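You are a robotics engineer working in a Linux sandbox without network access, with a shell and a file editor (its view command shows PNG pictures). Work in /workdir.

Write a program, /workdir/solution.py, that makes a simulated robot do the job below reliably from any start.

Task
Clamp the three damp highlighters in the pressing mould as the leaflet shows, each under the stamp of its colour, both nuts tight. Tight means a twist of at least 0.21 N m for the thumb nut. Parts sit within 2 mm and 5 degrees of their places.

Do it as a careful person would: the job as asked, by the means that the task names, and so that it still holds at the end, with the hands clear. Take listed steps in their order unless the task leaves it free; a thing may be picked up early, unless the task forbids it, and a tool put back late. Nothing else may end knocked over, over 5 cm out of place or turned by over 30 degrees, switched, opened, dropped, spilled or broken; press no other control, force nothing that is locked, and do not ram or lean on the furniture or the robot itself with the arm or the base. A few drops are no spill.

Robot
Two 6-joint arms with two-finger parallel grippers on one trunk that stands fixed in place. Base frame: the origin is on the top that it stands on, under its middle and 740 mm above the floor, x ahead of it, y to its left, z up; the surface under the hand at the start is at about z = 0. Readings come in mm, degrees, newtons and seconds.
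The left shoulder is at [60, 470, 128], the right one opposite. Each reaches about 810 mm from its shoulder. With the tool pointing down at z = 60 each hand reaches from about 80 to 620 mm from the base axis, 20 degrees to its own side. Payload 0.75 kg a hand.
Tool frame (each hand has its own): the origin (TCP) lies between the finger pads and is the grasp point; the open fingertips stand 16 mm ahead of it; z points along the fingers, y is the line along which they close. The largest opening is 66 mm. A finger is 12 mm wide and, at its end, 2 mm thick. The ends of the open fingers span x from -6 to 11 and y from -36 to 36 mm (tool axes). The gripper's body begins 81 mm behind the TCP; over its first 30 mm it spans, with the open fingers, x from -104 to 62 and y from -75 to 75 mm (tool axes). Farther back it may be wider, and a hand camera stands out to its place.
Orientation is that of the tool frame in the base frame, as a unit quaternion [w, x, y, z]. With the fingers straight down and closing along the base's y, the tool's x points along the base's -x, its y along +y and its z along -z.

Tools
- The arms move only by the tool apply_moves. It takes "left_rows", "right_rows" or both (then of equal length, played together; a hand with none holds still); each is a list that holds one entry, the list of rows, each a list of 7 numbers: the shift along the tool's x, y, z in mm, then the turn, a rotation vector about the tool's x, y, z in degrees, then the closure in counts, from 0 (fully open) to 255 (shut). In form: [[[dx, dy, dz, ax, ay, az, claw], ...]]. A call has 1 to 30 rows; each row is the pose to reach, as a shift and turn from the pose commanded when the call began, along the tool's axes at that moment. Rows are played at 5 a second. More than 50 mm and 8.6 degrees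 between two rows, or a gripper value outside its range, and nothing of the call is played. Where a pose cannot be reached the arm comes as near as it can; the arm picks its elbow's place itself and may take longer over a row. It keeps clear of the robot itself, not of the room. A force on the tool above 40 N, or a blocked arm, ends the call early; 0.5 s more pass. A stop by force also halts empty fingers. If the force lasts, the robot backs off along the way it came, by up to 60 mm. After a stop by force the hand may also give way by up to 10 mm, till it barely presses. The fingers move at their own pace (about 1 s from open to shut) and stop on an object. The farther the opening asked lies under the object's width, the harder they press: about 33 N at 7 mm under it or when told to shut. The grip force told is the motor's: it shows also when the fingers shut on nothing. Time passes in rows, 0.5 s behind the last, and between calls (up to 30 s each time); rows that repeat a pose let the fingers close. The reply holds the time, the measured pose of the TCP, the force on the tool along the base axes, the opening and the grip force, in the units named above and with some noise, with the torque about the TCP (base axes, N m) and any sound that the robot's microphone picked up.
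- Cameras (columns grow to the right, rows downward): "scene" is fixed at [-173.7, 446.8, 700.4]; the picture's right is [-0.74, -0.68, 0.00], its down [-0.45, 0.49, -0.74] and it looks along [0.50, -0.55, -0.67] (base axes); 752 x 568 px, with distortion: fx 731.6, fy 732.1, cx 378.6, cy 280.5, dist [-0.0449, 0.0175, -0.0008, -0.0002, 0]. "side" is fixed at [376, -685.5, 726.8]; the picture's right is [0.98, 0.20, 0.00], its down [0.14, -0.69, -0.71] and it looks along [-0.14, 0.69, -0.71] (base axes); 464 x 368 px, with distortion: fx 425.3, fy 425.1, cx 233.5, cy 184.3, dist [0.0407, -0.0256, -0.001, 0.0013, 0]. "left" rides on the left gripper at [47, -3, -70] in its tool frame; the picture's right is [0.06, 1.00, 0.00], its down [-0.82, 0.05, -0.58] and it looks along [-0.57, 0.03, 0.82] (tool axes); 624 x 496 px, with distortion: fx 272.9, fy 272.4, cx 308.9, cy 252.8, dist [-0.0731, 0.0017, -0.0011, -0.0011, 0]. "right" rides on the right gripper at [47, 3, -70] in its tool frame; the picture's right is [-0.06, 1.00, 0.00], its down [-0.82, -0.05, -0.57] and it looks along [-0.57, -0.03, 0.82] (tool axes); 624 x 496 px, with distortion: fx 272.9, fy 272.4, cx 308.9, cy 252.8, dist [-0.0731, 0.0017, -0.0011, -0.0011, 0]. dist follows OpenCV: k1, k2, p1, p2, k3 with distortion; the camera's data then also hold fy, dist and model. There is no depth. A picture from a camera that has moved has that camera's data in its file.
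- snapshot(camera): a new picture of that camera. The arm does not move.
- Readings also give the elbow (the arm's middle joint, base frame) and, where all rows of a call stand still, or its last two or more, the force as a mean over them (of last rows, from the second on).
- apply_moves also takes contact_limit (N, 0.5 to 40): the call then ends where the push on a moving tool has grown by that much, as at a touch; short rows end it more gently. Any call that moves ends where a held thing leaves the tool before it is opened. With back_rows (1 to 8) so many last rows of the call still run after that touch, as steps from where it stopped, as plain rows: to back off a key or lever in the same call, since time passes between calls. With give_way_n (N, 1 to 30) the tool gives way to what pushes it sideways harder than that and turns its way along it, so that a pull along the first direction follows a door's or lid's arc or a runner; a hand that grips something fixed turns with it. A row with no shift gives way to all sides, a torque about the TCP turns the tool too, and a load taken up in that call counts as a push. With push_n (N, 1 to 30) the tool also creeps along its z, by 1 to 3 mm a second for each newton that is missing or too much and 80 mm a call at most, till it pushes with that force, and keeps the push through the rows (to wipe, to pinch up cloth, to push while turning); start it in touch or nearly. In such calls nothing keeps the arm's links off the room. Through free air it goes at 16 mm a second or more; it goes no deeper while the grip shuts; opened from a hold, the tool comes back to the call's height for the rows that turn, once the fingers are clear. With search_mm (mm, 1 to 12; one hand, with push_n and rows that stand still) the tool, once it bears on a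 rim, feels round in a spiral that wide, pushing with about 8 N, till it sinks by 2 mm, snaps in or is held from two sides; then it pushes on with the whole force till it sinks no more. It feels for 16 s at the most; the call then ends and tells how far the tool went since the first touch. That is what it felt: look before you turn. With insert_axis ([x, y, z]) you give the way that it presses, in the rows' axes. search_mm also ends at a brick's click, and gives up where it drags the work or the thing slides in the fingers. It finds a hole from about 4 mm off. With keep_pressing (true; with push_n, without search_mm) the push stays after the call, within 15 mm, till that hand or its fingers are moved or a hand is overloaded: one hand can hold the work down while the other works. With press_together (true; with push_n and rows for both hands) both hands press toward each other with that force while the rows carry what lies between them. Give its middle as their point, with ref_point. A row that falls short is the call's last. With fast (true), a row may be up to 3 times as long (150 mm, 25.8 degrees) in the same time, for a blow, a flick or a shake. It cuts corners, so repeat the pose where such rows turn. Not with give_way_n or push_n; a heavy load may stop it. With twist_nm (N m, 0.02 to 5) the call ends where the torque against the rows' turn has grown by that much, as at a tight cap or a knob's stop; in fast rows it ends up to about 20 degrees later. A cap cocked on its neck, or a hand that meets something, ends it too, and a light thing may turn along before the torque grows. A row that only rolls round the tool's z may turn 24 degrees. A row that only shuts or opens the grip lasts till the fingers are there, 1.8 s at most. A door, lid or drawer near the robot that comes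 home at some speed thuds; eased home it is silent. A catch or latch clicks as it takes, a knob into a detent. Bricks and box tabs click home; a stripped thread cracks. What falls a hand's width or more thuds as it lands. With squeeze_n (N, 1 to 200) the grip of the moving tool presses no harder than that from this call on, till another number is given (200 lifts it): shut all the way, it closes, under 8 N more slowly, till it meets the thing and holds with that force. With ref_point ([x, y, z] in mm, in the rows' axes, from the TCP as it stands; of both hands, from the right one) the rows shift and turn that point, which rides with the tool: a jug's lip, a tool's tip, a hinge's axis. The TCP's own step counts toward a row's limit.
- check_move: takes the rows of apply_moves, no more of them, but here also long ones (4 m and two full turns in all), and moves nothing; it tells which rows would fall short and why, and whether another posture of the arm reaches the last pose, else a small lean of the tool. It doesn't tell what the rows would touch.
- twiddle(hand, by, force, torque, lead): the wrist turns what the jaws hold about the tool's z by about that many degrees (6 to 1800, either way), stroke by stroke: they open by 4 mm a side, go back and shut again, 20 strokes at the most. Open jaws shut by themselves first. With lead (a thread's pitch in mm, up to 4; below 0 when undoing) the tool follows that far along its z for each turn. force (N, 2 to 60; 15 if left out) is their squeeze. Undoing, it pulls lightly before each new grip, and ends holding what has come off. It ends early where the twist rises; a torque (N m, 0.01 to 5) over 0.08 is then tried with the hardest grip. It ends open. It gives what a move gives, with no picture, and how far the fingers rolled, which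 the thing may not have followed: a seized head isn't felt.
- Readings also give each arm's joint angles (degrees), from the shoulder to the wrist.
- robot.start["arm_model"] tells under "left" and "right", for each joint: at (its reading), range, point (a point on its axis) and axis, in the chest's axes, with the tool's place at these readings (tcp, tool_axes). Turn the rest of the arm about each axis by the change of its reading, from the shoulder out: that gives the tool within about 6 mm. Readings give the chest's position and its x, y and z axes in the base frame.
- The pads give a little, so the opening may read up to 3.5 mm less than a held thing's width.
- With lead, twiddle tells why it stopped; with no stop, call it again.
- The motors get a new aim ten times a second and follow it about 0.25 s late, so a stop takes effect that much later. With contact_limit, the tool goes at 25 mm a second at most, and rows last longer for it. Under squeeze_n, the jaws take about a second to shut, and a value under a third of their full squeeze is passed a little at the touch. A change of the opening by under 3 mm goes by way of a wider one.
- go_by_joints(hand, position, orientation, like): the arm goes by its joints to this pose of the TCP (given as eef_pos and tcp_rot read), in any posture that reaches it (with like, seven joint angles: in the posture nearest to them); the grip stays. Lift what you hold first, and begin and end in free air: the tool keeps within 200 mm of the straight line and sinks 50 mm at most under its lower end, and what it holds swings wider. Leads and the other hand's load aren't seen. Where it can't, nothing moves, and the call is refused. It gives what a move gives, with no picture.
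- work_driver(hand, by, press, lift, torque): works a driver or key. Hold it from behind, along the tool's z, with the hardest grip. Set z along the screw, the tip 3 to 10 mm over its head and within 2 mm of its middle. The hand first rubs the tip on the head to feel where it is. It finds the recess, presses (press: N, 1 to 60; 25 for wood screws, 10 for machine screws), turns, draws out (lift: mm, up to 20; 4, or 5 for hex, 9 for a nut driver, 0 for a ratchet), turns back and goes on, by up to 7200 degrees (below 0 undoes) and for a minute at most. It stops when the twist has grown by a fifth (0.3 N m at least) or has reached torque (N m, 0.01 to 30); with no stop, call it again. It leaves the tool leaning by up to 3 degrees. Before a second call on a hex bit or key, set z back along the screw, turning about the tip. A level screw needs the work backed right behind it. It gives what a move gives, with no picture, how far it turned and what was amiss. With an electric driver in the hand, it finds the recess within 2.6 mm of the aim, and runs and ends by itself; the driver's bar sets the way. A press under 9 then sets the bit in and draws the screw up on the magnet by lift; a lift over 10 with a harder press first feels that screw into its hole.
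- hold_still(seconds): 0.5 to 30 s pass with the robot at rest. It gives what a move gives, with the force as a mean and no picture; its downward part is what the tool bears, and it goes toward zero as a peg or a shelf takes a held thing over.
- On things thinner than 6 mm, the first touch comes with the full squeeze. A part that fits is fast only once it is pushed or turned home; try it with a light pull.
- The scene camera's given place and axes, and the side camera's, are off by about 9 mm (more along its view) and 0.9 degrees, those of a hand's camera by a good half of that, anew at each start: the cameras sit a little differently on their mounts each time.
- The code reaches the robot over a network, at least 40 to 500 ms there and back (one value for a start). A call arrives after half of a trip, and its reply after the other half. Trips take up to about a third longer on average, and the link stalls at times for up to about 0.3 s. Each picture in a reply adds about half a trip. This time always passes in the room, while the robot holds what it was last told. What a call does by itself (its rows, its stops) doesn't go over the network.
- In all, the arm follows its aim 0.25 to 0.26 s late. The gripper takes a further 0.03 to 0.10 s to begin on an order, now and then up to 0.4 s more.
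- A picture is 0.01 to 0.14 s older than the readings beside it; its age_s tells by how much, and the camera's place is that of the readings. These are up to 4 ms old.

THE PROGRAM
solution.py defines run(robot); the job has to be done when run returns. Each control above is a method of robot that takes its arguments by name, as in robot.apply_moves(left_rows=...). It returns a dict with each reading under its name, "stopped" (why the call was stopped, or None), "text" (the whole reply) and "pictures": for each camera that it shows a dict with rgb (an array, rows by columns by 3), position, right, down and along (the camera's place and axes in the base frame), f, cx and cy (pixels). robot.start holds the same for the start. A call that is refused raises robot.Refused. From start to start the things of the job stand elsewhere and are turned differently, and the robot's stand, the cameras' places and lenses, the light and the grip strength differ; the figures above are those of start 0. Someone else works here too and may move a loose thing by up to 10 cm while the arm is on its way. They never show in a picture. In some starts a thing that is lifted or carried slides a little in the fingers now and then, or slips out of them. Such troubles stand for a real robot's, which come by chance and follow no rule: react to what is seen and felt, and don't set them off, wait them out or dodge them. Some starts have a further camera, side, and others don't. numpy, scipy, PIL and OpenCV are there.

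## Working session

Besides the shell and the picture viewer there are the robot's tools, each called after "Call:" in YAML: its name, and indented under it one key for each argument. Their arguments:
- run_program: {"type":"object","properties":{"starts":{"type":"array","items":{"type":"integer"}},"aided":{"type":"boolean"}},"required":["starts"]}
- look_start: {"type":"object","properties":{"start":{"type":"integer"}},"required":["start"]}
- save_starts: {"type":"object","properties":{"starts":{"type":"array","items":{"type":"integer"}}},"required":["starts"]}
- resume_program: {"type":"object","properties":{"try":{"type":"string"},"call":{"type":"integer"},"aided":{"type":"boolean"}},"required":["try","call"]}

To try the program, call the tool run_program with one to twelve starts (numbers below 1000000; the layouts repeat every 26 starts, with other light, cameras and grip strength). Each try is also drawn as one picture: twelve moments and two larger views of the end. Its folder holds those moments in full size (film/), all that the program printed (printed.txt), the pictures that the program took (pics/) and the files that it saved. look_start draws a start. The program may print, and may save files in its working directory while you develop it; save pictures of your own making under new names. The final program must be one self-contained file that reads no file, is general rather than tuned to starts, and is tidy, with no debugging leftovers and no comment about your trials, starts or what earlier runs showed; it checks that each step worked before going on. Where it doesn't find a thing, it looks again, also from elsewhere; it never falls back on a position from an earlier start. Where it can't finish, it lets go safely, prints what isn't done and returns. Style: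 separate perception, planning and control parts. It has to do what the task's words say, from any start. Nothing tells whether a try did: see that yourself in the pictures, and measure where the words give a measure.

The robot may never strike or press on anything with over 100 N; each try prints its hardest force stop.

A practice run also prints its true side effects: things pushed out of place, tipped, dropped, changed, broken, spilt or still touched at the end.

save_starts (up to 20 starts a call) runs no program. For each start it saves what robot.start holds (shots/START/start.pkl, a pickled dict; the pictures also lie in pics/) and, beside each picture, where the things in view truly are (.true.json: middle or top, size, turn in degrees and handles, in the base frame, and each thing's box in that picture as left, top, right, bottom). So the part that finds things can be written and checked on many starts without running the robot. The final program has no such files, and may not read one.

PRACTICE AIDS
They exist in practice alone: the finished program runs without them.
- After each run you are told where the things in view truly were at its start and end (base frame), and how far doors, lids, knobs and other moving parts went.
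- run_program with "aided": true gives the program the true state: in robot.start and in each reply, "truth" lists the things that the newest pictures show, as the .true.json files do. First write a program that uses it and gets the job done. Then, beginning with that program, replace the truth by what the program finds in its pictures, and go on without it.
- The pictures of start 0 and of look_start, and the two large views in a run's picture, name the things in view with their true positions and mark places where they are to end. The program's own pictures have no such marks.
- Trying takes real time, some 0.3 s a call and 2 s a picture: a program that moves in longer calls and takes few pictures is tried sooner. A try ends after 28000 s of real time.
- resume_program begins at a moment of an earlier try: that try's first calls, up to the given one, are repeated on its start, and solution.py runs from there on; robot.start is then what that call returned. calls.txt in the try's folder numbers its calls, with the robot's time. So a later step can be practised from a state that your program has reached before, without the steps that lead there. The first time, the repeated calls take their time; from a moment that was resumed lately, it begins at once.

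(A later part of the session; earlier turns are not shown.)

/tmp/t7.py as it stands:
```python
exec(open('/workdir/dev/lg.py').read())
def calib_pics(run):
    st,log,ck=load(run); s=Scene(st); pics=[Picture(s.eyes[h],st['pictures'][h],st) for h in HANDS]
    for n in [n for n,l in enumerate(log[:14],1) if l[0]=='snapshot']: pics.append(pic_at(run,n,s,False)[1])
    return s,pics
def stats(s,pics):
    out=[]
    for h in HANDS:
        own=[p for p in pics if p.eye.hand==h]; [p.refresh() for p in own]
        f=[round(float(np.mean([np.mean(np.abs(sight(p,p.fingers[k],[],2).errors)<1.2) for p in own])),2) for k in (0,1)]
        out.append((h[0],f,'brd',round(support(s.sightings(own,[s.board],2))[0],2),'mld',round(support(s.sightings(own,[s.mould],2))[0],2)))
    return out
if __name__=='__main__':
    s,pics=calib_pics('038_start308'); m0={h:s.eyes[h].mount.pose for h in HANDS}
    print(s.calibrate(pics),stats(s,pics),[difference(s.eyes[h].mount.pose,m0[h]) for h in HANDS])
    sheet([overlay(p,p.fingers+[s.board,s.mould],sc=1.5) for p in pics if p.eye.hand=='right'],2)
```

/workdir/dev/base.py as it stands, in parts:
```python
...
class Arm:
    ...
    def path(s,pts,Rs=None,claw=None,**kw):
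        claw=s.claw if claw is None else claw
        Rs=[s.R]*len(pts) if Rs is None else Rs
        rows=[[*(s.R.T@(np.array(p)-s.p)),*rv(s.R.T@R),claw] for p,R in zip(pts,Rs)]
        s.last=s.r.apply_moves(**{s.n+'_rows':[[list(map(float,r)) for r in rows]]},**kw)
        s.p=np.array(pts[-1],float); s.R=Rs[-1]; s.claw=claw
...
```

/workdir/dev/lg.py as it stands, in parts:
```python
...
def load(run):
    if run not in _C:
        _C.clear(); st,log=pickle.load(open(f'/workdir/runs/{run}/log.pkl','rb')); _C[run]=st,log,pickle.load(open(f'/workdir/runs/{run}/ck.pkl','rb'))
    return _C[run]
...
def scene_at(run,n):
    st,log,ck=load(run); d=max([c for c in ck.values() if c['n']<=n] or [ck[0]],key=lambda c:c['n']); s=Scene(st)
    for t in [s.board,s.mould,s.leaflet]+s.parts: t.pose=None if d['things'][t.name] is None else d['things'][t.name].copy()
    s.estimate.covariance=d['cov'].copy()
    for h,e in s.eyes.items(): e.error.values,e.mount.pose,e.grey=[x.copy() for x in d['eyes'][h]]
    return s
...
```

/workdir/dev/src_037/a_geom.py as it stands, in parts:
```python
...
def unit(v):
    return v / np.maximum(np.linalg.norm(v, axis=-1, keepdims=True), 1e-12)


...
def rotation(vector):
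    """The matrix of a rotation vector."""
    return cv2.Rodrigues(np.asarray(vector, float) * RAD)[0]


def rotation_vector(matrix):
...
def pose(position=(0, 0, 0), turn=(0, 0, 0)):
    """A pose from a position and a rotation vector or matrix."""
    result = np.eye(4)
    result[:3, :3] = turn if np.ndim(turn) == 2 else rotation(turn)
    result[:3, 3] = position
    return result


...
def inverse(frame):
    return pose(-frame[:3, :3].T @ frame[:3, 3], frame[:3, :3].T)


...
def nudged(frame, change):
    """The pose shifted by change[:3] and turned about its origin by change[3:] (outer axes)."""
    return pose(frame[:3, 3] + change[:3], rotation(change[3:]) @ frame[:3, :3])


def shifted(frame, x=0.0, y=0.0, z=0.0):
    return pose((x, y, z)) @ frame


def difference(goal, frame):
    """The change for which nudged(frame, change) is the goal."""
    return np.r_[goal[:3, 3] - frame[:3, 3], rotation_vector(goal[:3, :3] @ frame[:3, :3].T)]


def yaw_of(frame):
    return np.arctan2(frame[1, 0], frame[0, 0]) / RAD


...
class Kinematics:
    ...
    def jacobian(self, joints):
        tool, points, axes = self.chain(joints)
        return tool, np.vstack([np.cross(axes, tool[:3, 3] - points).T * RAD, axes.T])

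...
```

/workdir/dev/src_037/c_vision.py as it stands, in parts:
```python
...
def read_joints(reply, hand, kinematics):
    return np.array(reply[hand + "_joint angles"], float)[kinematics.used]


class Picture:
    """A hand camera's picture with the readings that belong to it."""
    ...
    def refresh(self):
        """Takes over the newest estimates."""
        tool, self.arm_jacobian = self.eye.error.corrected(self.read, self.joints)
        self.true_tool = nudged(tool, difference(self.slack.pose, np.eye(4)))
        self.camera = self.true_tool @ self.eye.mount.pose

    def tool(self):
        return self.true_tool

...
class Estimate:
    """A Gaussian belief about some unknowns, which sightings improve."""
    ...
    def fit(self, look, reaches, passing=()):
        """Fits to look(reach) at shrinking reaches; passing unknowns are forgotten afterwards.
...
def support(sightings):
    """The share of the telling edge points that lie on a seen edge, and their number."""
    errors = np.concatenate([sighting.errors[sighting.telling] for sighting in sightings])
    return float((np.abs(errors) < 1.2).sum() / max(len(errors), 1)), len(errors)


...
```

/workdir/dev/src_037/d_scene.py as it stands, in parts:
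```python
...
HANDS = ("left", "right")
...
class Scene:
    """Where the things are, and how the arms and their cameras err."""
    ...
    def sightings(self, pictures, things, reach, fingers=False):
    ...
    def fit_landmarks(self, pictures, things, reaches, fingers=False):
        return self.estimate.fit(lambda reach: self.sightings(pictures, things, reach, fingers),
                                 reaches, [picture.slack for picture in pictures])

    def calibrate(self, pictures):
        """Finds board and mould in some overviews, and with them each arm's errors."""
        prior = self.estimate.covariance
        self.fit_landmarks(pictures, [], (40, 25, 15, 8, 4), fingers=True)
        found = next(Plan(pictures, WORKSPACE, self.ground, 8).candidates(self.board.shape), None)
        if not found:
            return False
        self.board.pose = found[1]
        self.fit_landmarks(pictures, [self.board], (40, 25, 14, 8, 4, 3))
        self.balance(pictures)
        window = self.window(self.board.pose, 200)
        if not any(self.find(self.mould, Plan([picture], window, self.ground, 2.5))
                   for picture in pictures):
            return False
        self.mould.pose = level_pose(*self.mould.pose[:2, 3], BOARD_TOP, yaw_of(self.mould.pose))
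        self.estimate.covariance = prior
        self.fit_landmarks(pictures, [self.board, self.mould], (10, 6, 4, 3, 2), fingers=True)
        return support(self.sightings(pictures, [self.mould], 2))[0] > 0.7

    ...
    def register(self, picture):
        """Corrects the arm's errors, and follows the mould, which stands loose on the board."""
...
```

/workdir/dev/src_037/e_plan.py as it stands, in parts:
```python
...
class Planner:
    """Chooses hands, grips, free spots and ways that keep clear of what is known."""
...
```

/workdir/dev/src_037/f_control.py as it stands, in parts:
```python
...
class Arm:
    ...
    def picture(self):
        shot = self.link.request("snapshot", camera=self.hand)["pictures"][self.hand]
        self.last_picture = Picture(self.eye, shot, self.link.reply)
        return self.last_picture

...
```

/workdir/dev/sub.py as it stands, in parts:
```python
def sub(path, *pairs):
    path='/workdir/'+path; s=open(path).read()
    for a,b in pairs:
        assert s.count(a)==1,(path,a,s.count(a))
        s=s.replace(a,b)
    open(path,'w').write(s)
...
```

View /workdir/pics/t1.png

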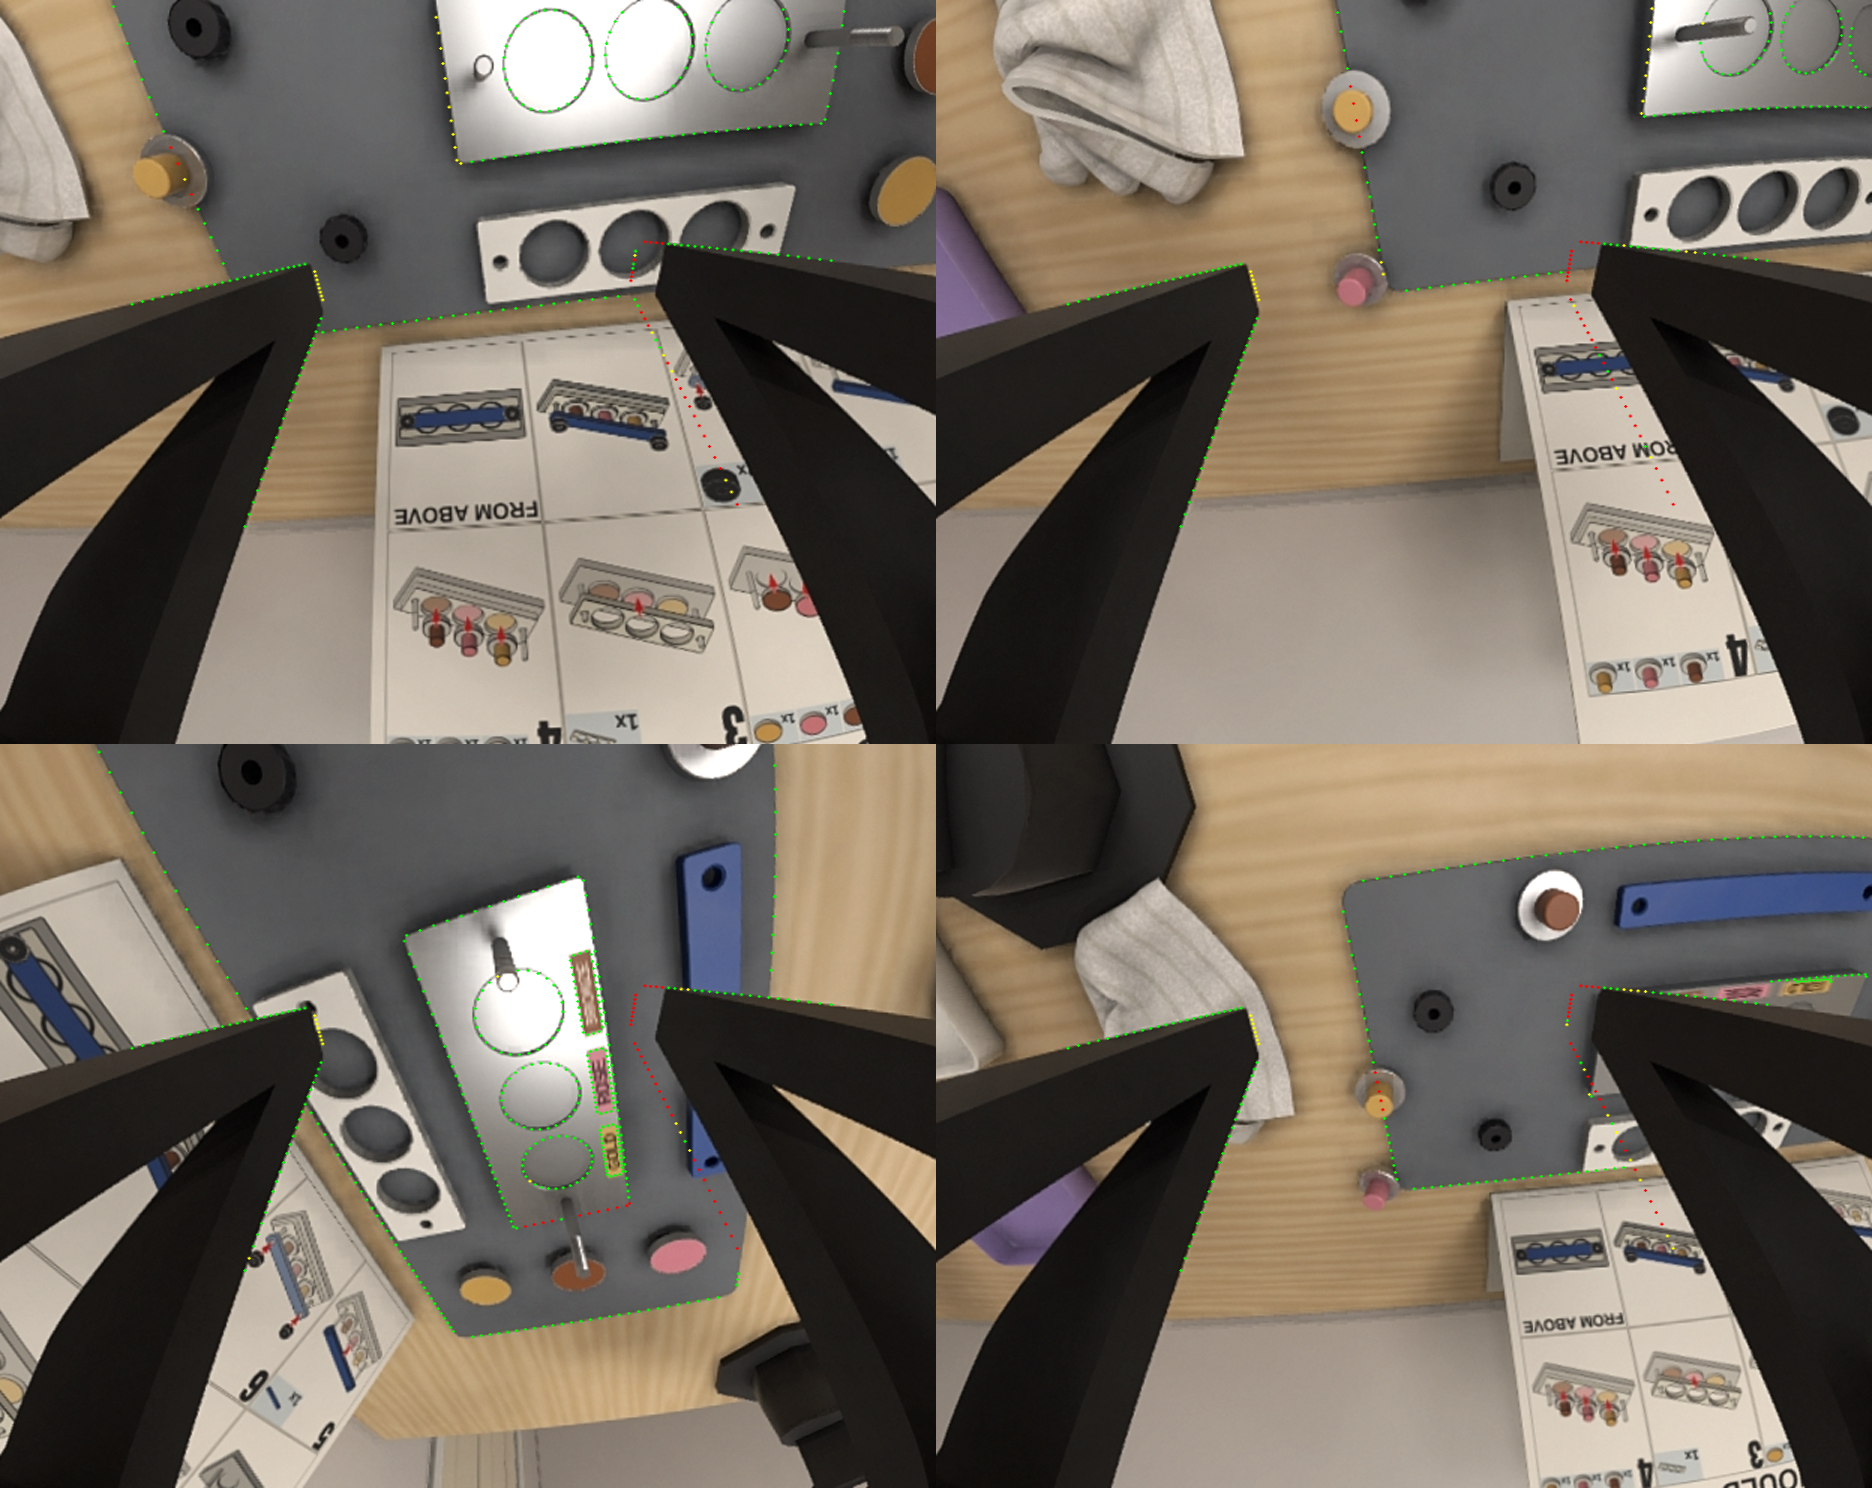

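```bash
cd /workdir; nproc; cat > /tmp/e3.py <<'EOF'
exec(open('/workdir/dev/sub.py').read())
sub('src/d_scene.py',
('''    def calibrate(self, pictures):
        """Finds board and mould in some overviews, and with them each arm's errors."""
        prior = self.estimate.covariance
        self.fit_landmarks(pictures, [], (40, 25, 15, 8, 4), fingers=True)
''','''    def fit_mount(self, eye, pictures):
        """Finds a camera's place on its hand, anew from all round till both fingers fit."""
        def look(reach):
            return self.sightings(pictures, [], reach, fingers=True)

        given, best = eye.mount.pose, (-1.0, None)
        for shift in sorted(itertools.product((0, -10, 10), repeat=3), key=np.linalg.norm):
            if best[0] > 0.8:
                break
            eye.mount.pose = shifted(given, *shift)
            Estimate([eye.mount]).fit(look, (40, 30, 25, 20, 15, 8, 4))
            best = max(best, (support(look(2))[0], eye.mount.pose), key=lambda fit: fit[0])
        eye.mount.pose = best[1]

    def calibrate(self, pictures):
        """Finds board and mould in some overviews, and with them each arm's errors."""
        for eye in self.eyes.values():
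            self.fit_mount(eye, [picture for picture in pictures if picture.eye is eye])
        prior = self.estimate.covariance
        self.fit_landmarks(pictures, [], (4,), fingers=True)
'''))
EOF
python3 /tmp/e3.py; cat > /tmp/t8.py <<'EOF'
import os; os.environ['OMP_NUM_THREADS']=os.environ['OPENBLAS_NUM_THREADS']='1'
__name__='x'; exec(open('/tmp/t7.py').read()); __name__='__main__'
cv2.setNumThreads(1)
runs={}
for d in sorted(glob.glob('/workdir/runs/0[23]*_start*/log.pkl'),key=os.path.getsize):
    r=d.split('/')[-2]
    if open(os.path.dirname(d)+'/trace.txt').read(3000).count('calib True') and int(r[:3])>=22: runs.setdefault(r.split('start')[1],r)
new=Scene.fit_mount
def old(self,eye,pictures): Estimate([eye.mount]).fit(lambda r:self.sightings(pictures,[],r,True),(40,25,15,8))
def one(r):
    out=r
    ms=[]
    for f in (old,new):
        s,pics=calib_pics(r); m0={h:s.eyes[h].mount.pose for h in HANDS}; sup=[]
        def g(self,eye,p): f(self,eye,p); sup.append(round(support(self.sightings(p,[],2,True))[0],2))
        Scene.fit_mount=g; t0=time.time(); ok=s.calibrate(pics); t=time.time()-t0
        out+=f' | {ok} {sup} {t:.1f}s '+' '.join(str(x[1]) for x in stats(s,pics)); ms.append(np.array([difference(s.eyes[h].mount.pose,m0[h]) for h in HANDS]))
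    return out+f' off {np.linalg.norm(ms[1][:,:3],axis=1)} change {np.abs(ms[1]-ms[0]).max(1)}'
import multiprocessing as mp
with mp.get_context('fork').Pool(min(os.cpu_count(),4)) as P:
    for o in P.imap(one,sorted(runs.values(),key=lambda r:r[4:])): print(o,flush=True)
EOF
timeout 280 python3 /tmp/t8.py
```

```text
2
031_start118 | True [0.99, 0.93] 1.1s [0.99, 1.0] [1.0, 0.98] | True [0.99, 0.99] 1.2s [0.99, 1.0] [1.0, 0.98] off [5.71 7.06] change [0. 0.]
031_start124 | True [0.9, 0.93] 1.7s [0.96, 1.0] [0.96, 0.94] | True [0.98, 0.95] 1.8s [0.96, 1.0] [0.96, 0.94] off [5.61 4.48] change [0. 0.]
031_start128 | True [0.97, 0.99] 1.1s [0.98, 1.0] [1.0, 0.99] | True [0.99, 0.99] 1.2s [0.98, 1.0] [1.0, 0.99] off [4.88 5.56] change [0.01 0.  ]
031_start129 | True [0.97, 0.88] 1.1s [0.96, 0.97] [0.98, 0.94] | True [0.97, 0.96] 1.2s [0.96, 0.97] [0.98, 0.94] off [10.75 10.14] change [0.   0.01]
022_start130 | True [0.99, 0.99] 1.2s [0.97, 1.0] [1.0, 0.99] | True [0.99, 0.99] 1.2s [0.97, 1.0] [1.0, 0.99] off [11.46  3.02] change [0. 0.]
022_start132 | True [0.99, 0.99] 1.1s [0.99, 0.99] [1.0, 0.99] | True [0.99, 0.99] 1.1s [0.99, 0.99] [1.0, 0.99] off [8.1  4.26] change [0.02 0.  ]
022_start134 | True [0.96, 0.98] 1.1s [0.98, 1.0] [1.0, 0.98] | True [0.99, 0.98] 1.1s [0.98, 1.0] [1.0, 0.98] off [5.44 8.89] change [0. 0.]
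022_start140 | True [0.98, 0.99] 1.0s [0.99, 1.0] [1.0, 0.98] | True [0.99, 0.99] 1.1s [0.99, 1.0] [1.0, 0.98] off [10.55  6.21] change [0.   0.01]
028_start200 | True [0.91, 0.99] 1.1s [0.97, 1.0] [1.0, 1.0] | True [0.98, 1.0] 1.2s [0.97, 1.0] [1.0, 1.0] off [5.84 2.95] change [0.01 0.  ]
035_start201 | True [0.94, 0.97] 1.0s [0.96, 0.99] [1.0, 0.95] | True [0.98, 0.98] 1.0s [0.96, 0.99] [1.0, 0.95] off [5.14 3.43] change [0. 0.]
028_start202 | True [0.73, 0.98] 1.7s [0.98, 1.0] [1.0, 0.97] | True [0.98, 0.98] 1.7s [0.98, 1.0] [1.0, 0.97] off [12.64  0.83] change [0.   0.01]
028_start203 | True [0.75, 0.97] 1.0s [0.98, 1.0] [0.99, 0.96] | True [0.99, 0.97] 1.1s [0.98, 1.0] [0.99, 0.96] off [5.06 9.87] change [0. 0.]
033_start204 | True [0.92, 0.99] 1.0s [0.96, 0.98] [1.0, 0.99] | True [0.97, 1.0] 1.1s [0.96, 0.98] [1.0, 0.99] off [ 1.34 11.62] change [0. 0.]
035_start205 | True [0.92, 0.98] 1.1s [0.98, 1.0] [0.97, 0.98] | True [0.98, 0.98] 1.1s [0.98, 1.0] [0.97, 0.98] off [ 6.2  10.51] change [0.01 0.  ]
033_start206 | True [0.98, 0.98] 1.0s [0.97, 1.0] [1.0, 0.98] | True [0.98, 0.99] 1.1s [0.97, 1.0] [1.0, 0.98] off [13.09  6.04] change [0. 0.]
033_start207 | True [1.0, 0.98] 1.1s [1.0, 1.0] [1.0, 0.99] | True [1.0, 0.99] 1.1s [1.0, 1.0] [1.0, 0.99] off [3.66 9.03] change [0.01 0.  ]
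033_start208 | True [0.98, 0.98] 1.0s [0.98, 0.99] [1.0, 0.96] | True [0.98, 0.98] 1.0s [0.98, 0.99] [1.0, 0.96] off [4.57 6.77] change [0.   0.01]
035_start209 | True [0.96, 0.99] 1.0s [0.99, 0.97] [0.99, 0.99] | True [0.98, 0.99] 1.1s [0.99, 0.97] [0.99, 0.99] off [9.87 3.12] change [0.01 0.  ]
036_start210 | True [1.0, 0.98] 1.0s [1.0, 1.0] [0.99, 0.98] | True [1.0, 0.98] 1.1s [1.0, 1.0] [0.99, 0.98] off [3.45 3.6 ] change [0. 0.]
036_start211 | True [0.97, 0.96] 1.1s [0.98, 1.0] [0.99, 0.99] | True [0.99, 0.99] 1.2s [0.98, 1.0] [0.99, 0.99] off [2.17 8.34] change [0.02 0.  ]
035_start212 | True [0.86, 0.98] 1.1s [0.99, 1.0] [0.99, 0.98] | True [0.99, 0.99] 1.1s [0.99, 1.0] [0.99, 0.98] off [ 3.14 13.1 ] change [0.01 0.  ]
035_start213 | True [0.89, 0.98] 1.1s [0.98, 1.0] [0.99, 0.97] | True [0.99, 0.98] 1.2s [0.98, 1.0] [0.99, 0.97] off [8.19 5.53] change [0.   0.01]
034_start214 | True [0.91, 0.97] 1.1s [0.98, 1.0] [0.96, 0.96] | True [0.99, 0.96] 1.1s [0.98, 1.0] [0.96, 0.96] off [4.52 5.64] change [0.01 0.01]
034_start215 | True [0.98, 0.97] 1.1s [0.98, 1.0] [0.98, 0.98] | True [0.99, 0.98] 1.1s [0.98, 1.0] [0.98, 0.98] off [3.77 5.46] change [0. 0.]
035_start217 | True [0.96, 0.97] 1.0s [0.97, 1.0] [0.96, 0.99] | True [0.98, 0.98] 1.1s [0.97, 1.0] [0.96, 0.99] off [3.68 9.18] change [0.01 0.  ]
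035_start220 | True [0.95, 0.92] 1.1s [0.98, 0.98] [0.97, 0.98] | True [0.98, 0.97] 1.1s [0.98, 0.98] [0.97, 0.98] off [4.88 3.68] change [0.01 0.  ]
031_start221 | True [0.63, 0.96] 1.1s [0.97, 1.0] [0.98, 0.96] | True [0.98, 0.97] 1.1s [0.97, 1.0] [0.98, 0.96] off [1.68 4.21] change [0. 0.]
031_start222 | True [0.97, 0.97] 1.0s [0.97, 1.0] [0.99, 0.97] | True [0.99, 0.98] 1.1s [0.97, 1.0] [0.99, 0.97] off [4.5  3.75] change [0. 0.]
031_start224 | True [0.67, 0.98] 1.0s [0.97, 0.97] [0.98, 0.99] | True [0.97, 0.99] 1.1s [0.97, 0.97] [0.98, 0.99] off [2.56 4.37] change [0.01 0.  ]
027_start225 | True [0.99, 0.97] 1.0s [0.99, 0.99] [0.97, 0.97] | True [0.99, 0.97] 1.1s [0.99, 0.99] [0.97, 0.97] off [6.94 6.57] change [0. 0.]
038_start300 | True [0.9, 0.99] 1.1s [0.96, 1.0] [1.0, 0.99] | True [0.98, 0.99] 1.2s [0.96, 1.0] [1.0, 0.99] off [2.81 7.25] change [0.01 0.  ]
038_start301 | True [0.89, 0.99] 1.1s [0.97, 0.99] [1.0, 0.98] | True [0.98, 0.99] 1.1s [0.97, 0.99] [1.0, 0.98] off [6.88 6.27] change [0.01 0.  ]
038_start302 | True [0.99, 0.91] 1.1s [0.99, 1.0] [1.0, 0.99] | True [0.99, 0.99] 1.2s [0.99, 1.0] [1.0, 0.99] off [6.42 9.19] change [0.   0.01]
038_start303 | True [0.91, 0.98] 1.1s [0.98, 1.0] [1.0, 0.96] | True [0.99, 0.98] 1.1s [0.98, 1.0] [1.0, 0.96] off [ 4.91 14.19] change [0. 0.]
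038_start305 | True [0.93, 0.99] 1.0s [0.96, 1.0] [1.0, 0.99] | True [0.98, 1.0] 1.1s [0.96, 1.0] [1.0, 0.99] off [5.24 2.07] change [0.01 0.  ]
038_start307 | True [0.92, 0.97] 1.1s [0.98, 0.99] [0.99, 0.96] | True [0.98, 0.97] 1.1s [0.98, 0.99] [0.99, 0.96] off [4.38 2.79] change [0.01 0.  ]
038_start308 | True [0.96, 0.62] 1.0s [0.95, 1.0] [0.85, 0.38] | True [0.97, 0.97] 1.3s [0.95, 1.0] [0.99, 0.95] off [ 6.93 20.61] change [0.02 7.3 ]
038_start311 | True [0.99, 0.96] 1.1s [0.99, 1.0] [0.99, 0.96] | True [0.99, 0.98] 1.1s [0.99, 1.0] [0.99, 0.96] off [9.62 2.68] change [0.   0.01]
```

```bash
cd /workdir; cat > /tmp/t9.py <<'EOF'
import os; os.environ['OMP_NUM_THREADS']=os.environ['OPENBLAS_NUM_THREADS']='1'
__name__='x'; exec(open('/tmp/t7.py').read()); __name__='__main__'
cv2.setNumThreads(1)
runs='031_start118 031_start124 031_start129 028_start200 028_start202 028_start203 035_start205 033_start206 035_start212 034_start214 031_start221 031_start224 038_start300 038_start302 038_start303 038_start307 038_start308 038_start311'.split()
def one(r):
    rng=np.random.default_rng(int(r[-3:])); s,pics=calib_pics(r); out=[]
    for e in s.eyes.values():
        own=[p for p in pics if p.eye is e]; s.fit_mount(e,own); true=e.mount.pose
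        for k in range(8):
            e.mount.pose=nudged(true,np.r_[unit(rng.normal(size=3))*rng.uniform(12,24),rng.normal(size=3)*0.8]); t0=time.time()
            s.fit_mount(e,own); out.append((np.linalg.norm(difference(e.mount.pose,true)[:3]),support(s.sightings(own,[],2,True))[0],time.time()-t0))
    out=np.array(out); return f'{r} worst {np.sort(out[:,0])[-3:]} support {np.sort(out[:,1])[:3]} time {out[:,2].max():.1f}'
import multiprocessing as mp
with mp.get_context('fork').Pool(2) as P:
    for o in P.imap(one,runs): print(o,flush=True)
EOF
timeout 200 python3 /tmp/t9.py; cat > /tmp/t10.py <<'EOF'
exec(open('/workdir/dev/lg.py').read())
st=load('038_start307')[0]; s=scene_at('038_start307',14); given={h:e.mount.pose for h,e in Scene(st).eyes.items()}
for p in s.parts: p.pose=None
q={h:read_joints(st,h,s.eyes[h].kinematics) for h in HANDS}; q0=dict(q); P=Planner(s); last=None
for f in sorted(glob.glob('runs/037_start307/pics/*_[lr]*.png')):
    h=f.split('_')[-1][:-4]; shot=json.load(open(f[:-3]+'json')); shot['rgb']=np.array(Image.open(f).convert('RGB')); K=s.eyes[h].kinematics
    cam=pose(shot['position'],rotation(rotation_vector(np.array([shot['right'],shot['down'],shot['along']]).T))); read=cam@inverse(given[h])
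    x=q0[h].copy()
    for i in range(60):
        T,J=K.jacobian(x); d=np.linalg.lstsq(J,difference(read,T),rcond=None)[0]; x=x+d/max(1,np.abs(d).max()/10)
    p=Picture(s.eyes[h],shot,st); p.read,p.joints,p.opening=read,x,25; p.refresh(); s.register(p)
    rel=inverse(s.board.pose)@s.mould.pose; v=np.r_[rel[:2,3],yaw_of(rel)]
    if last is None or np.abs(v-last).max()>0.5: print(f[-14:],v,'tool in mould',(inverse(s.mould.pose)@p.tool())[:3,3].round()); last=v
EOF
python3 /tmp/t10.py
```

```text
031_start118 worst [0.02 0.02 0.03] support [0.99 0.99 0.99] time 0.4
031_start124 worst [0.03 0.04 0.04] support [0.95 0.95 0.95] time 0.8
031_start129 worst [0.03 0.04 0.06] support [0.96 0.96 0.96] time 0.3
028_start200 worst [0.04 0.04 0.05] support [0.98 0.98 0.98] time 0.4
028_start202 worst [0.03 0.03 0.04] support [0.98 0.98 0.98] time 0.3
028_start203 worst [0.03 0.03 0.03] support [0.97 0.97 0.97] time 0.7
035_start205 worst [0.02 0.02 0.03] support [0.98 0.98 0.98] time 1.2
033_start206 worst [0.02 0.03 0.05] support [0.98 0.98 0.98] time 1.2
035_start212 worst [0.03 0.03 0.04] support [0.98 0.98 0.98] time 0.4
034_start214 worst [0.04 0.04 0.04] support [0.96 0.96 0.96] time 0.2
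031_start221 worst [0.03 0.04 0.05] support [0.97 0.97 0.97] time 0.4
031_start224 worst [0.02 0.03 0.03] support [0.97 0.97 0.97] time 0.4
038_start300 worst [0.04 0.05 0.07] support [0.98 0.98 0.98] time 0.4
038_start302 worst [0.04 0.05 0.05] support [0.99 0.99 0.99] time 0.3
038_start303 worst [0.03 0.04 0.05] support [0.98 0.98 0.98] time 1.1
038_start307 worst [ 0.04  0.04 12.62] support [0.81 0.97 0.97] time 0.4
038_start308 worst [0.01 0.02 0.02] support [0.97 0.97 0.97] time 1.1
038_start311 worst [ 0.02  0.04 11.44] support [0.83 0.98 0.98] time 1.1
s/000_left.png [  -0.44    5.05 -179.98] tool in mould [-203.   26.  218.]
s/007_left.png [  -1.02    5.45 -179.96] tool in mould [-233. -130.  242.]
/011_right.png [  -0.45    5.27 -179.98] tool in mould [200.  43. 242.]
/016_right.png [  0.43   5.38 179.95] tool in mould [ 192. -128.  241.]
s/025_left.png [   0.31    5.34 -179.99] tool in mould [-174.   85.   48.]
s/032_left.png [  0.2    5.34 179.99] tool in mould [-173.   88.   41.]
s/035_left.png [  -0.01    5.27 -179.94] tool in mould [-48.   1.  50.]
s/045_left.png [ -0.66   5.09 179.99] tool in mould [-178.  -75.   97.]
s/048_left.png [  -0.82    4.93 -179.98] tool in mould [-178.  -76.   46.]
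s/068_left.png [  -0.14    5.28 -179.94] tool in mould [-1. -0. 68.]
s/085_left.png [   0.01    4.67 -179.9 ] tool in mould [-60.  96.  36.]
/099_right.png [  0.34   4.68 179.96] tool in mould [-63.  96.  41.]
/109_right.png [   0.82    4.48 -179.93] tool in mould [51. -1. 51.]
/140_right.png [  1.24   4.37 179.76] tool in mould [ -4.   1. 107.]
/193_right.png [  0.68   4.43 179.84] tool in mould [ 311. -124.  106.]
/202_right.png [  0.15   4.34 179.86] tool in mould [ 311. -123.   35.]
/212_right.png [  0.74   4.54 180.  ] tool in mould [-57.   1.  52.]
/236_right.png [   0.28    4.47 -179.94] tool in mould [-3.  1. 70.]
/249_right.png [ -0.04   4.87 179.95] tool in mould [147.  76. 115.]
/260_right.png [  -0.19    4.56 -179.86] tool in mould [48.  0. 71.]
/278_right.png [   0.32    4.55 -179.83] tool in mould [  -2. -100.   43.]
/289_right.png [  0.42   4.48 179.97] tool in mould [ -2.  -0. 102.]
/323_right.png [  0.38   5.13 179.94] tool in mould [-87.   0.  92.]
/347_right.png [  0.28   5.74 179.88] tool in mould [-88.  -2.  90.]
s/354_left.png [   0.08    6.49 -179.64] tool in mould [-88.   3. 175.]
s/362_left.png [   0.01    6.58 -179.12] tool in mould [-87.   0.  89.]
/451_right.png [  -0.07    8.03 -179.2 ] tool in mould [86. -0. 88.]
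/469_right.png [  -0.51    7.45 -179.51] tool in mould [ 87.  -0. 115.]
/496_right.png [  -0.41    8.38 -179.6 ] tool in mould [87. -0. 83.]
```

```bash
cd /workdir; python3 - <<'EOF'
exec(open('/workdir/dev/sub.py').read())
sub('src/d_scene.py',("            if best[0] > 0.8:\n","            if best[0] > 0.92:\n"))
EOF
timeout 200 python3 /tmp/t9.py | awk '{print $1,$3,$4,$5,$7}' | tr '\n' ';'; echo; timeout 200 python3 /tmp/t8.py | sed -E 's/.*\| (True|False).*change/\1/' | sort | uniq -c; ./build.sh final; awk 'length>100{print FNR": "length}' solution.py; cp solution.py dev/final_039.py; cp -r src dev/src_039; diff dev/final_037.py solution.py
```

```text
031_start118 [0.02 0.02 0.03] [0.99;031_start124 [0.03 0.04 0.04] [0.95;031_start129 [0.03 0.04 0.06] [0.96;028_start200 [0.04 0.04 0.05] [0.98;028_start202 [0.03 0.03 0.04] [0.98;028_start203 [0.03 0.03 0.03] [0.97;035_start205 [0.02 0.02 0.03] [0.98;033_start206 [0.02 0.03 0.05] [0.98;035_start212 [0.03 0.03 0.04] [0.98;034_start214 [0.04 0.04 0.04] [0.96;031_start221 [0.03 0.04 0.05] [0.97;031_start224 [0.02 0.03 0.03] [0.97;038_start300 [0.04 0.05 0.07] [0.98;038_start302 [0.04 0.05 0.05] [0.99;038_start303 [0.03 0.04 0.05] [0.98;038_start307 [0.03 0.04 0.04] [0.97;038_start308 [0.01 0.02 0.02] [0.97;038_start311 [0.02 0.02 0.04] [0.98;
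      7 True [0.   0.01]
     14 True [0. 0.]
     13 True [0.01 0.  ]
      1 True [0.01 0.01]
      2 True [0.02 0.  ]
      1 True [0.02 7.3 ]
2302 solution.py
898a899,912
>     def fit_mount(self, eye, pictures):
>         """Finds a camera's place on its hand, anew from all round till both fingers fit."""
>         def look(reach):
>             return self.sightings(pictures, [], reach, fingers=True)
> 
>         given, best = eye.mount.pose, (-1.0, None)
>         for shift in sorted(itertools.product((0, -10, 10), repeat=3), key=np.linalg.norm):
>             if best[0] > 0.92:
>                 break
>             eye.mount.pose = shifted(given, *shift)
>             Estimate([eye.mount]).fit(look, (40, 30, 25, 20, 15, 8, 4))
>             best = max(best, (support(look(2))[0], eye.mount.pose), key=lambda fit: fit[0])
>         eye.mount.pose = best[1]
> 
900a915,916
>         for eye in self.eyes.values():
>             self.fit_mount(eye, [picture for picture in pictures if picture.eye is eye])
902c918
<         self.fit_landmarks(pictures, [], (40, 25, 15, 8, 4), fingers=True)
---
>         self.fit_landmarks(pictures, [], (4,), fingers=True)
```

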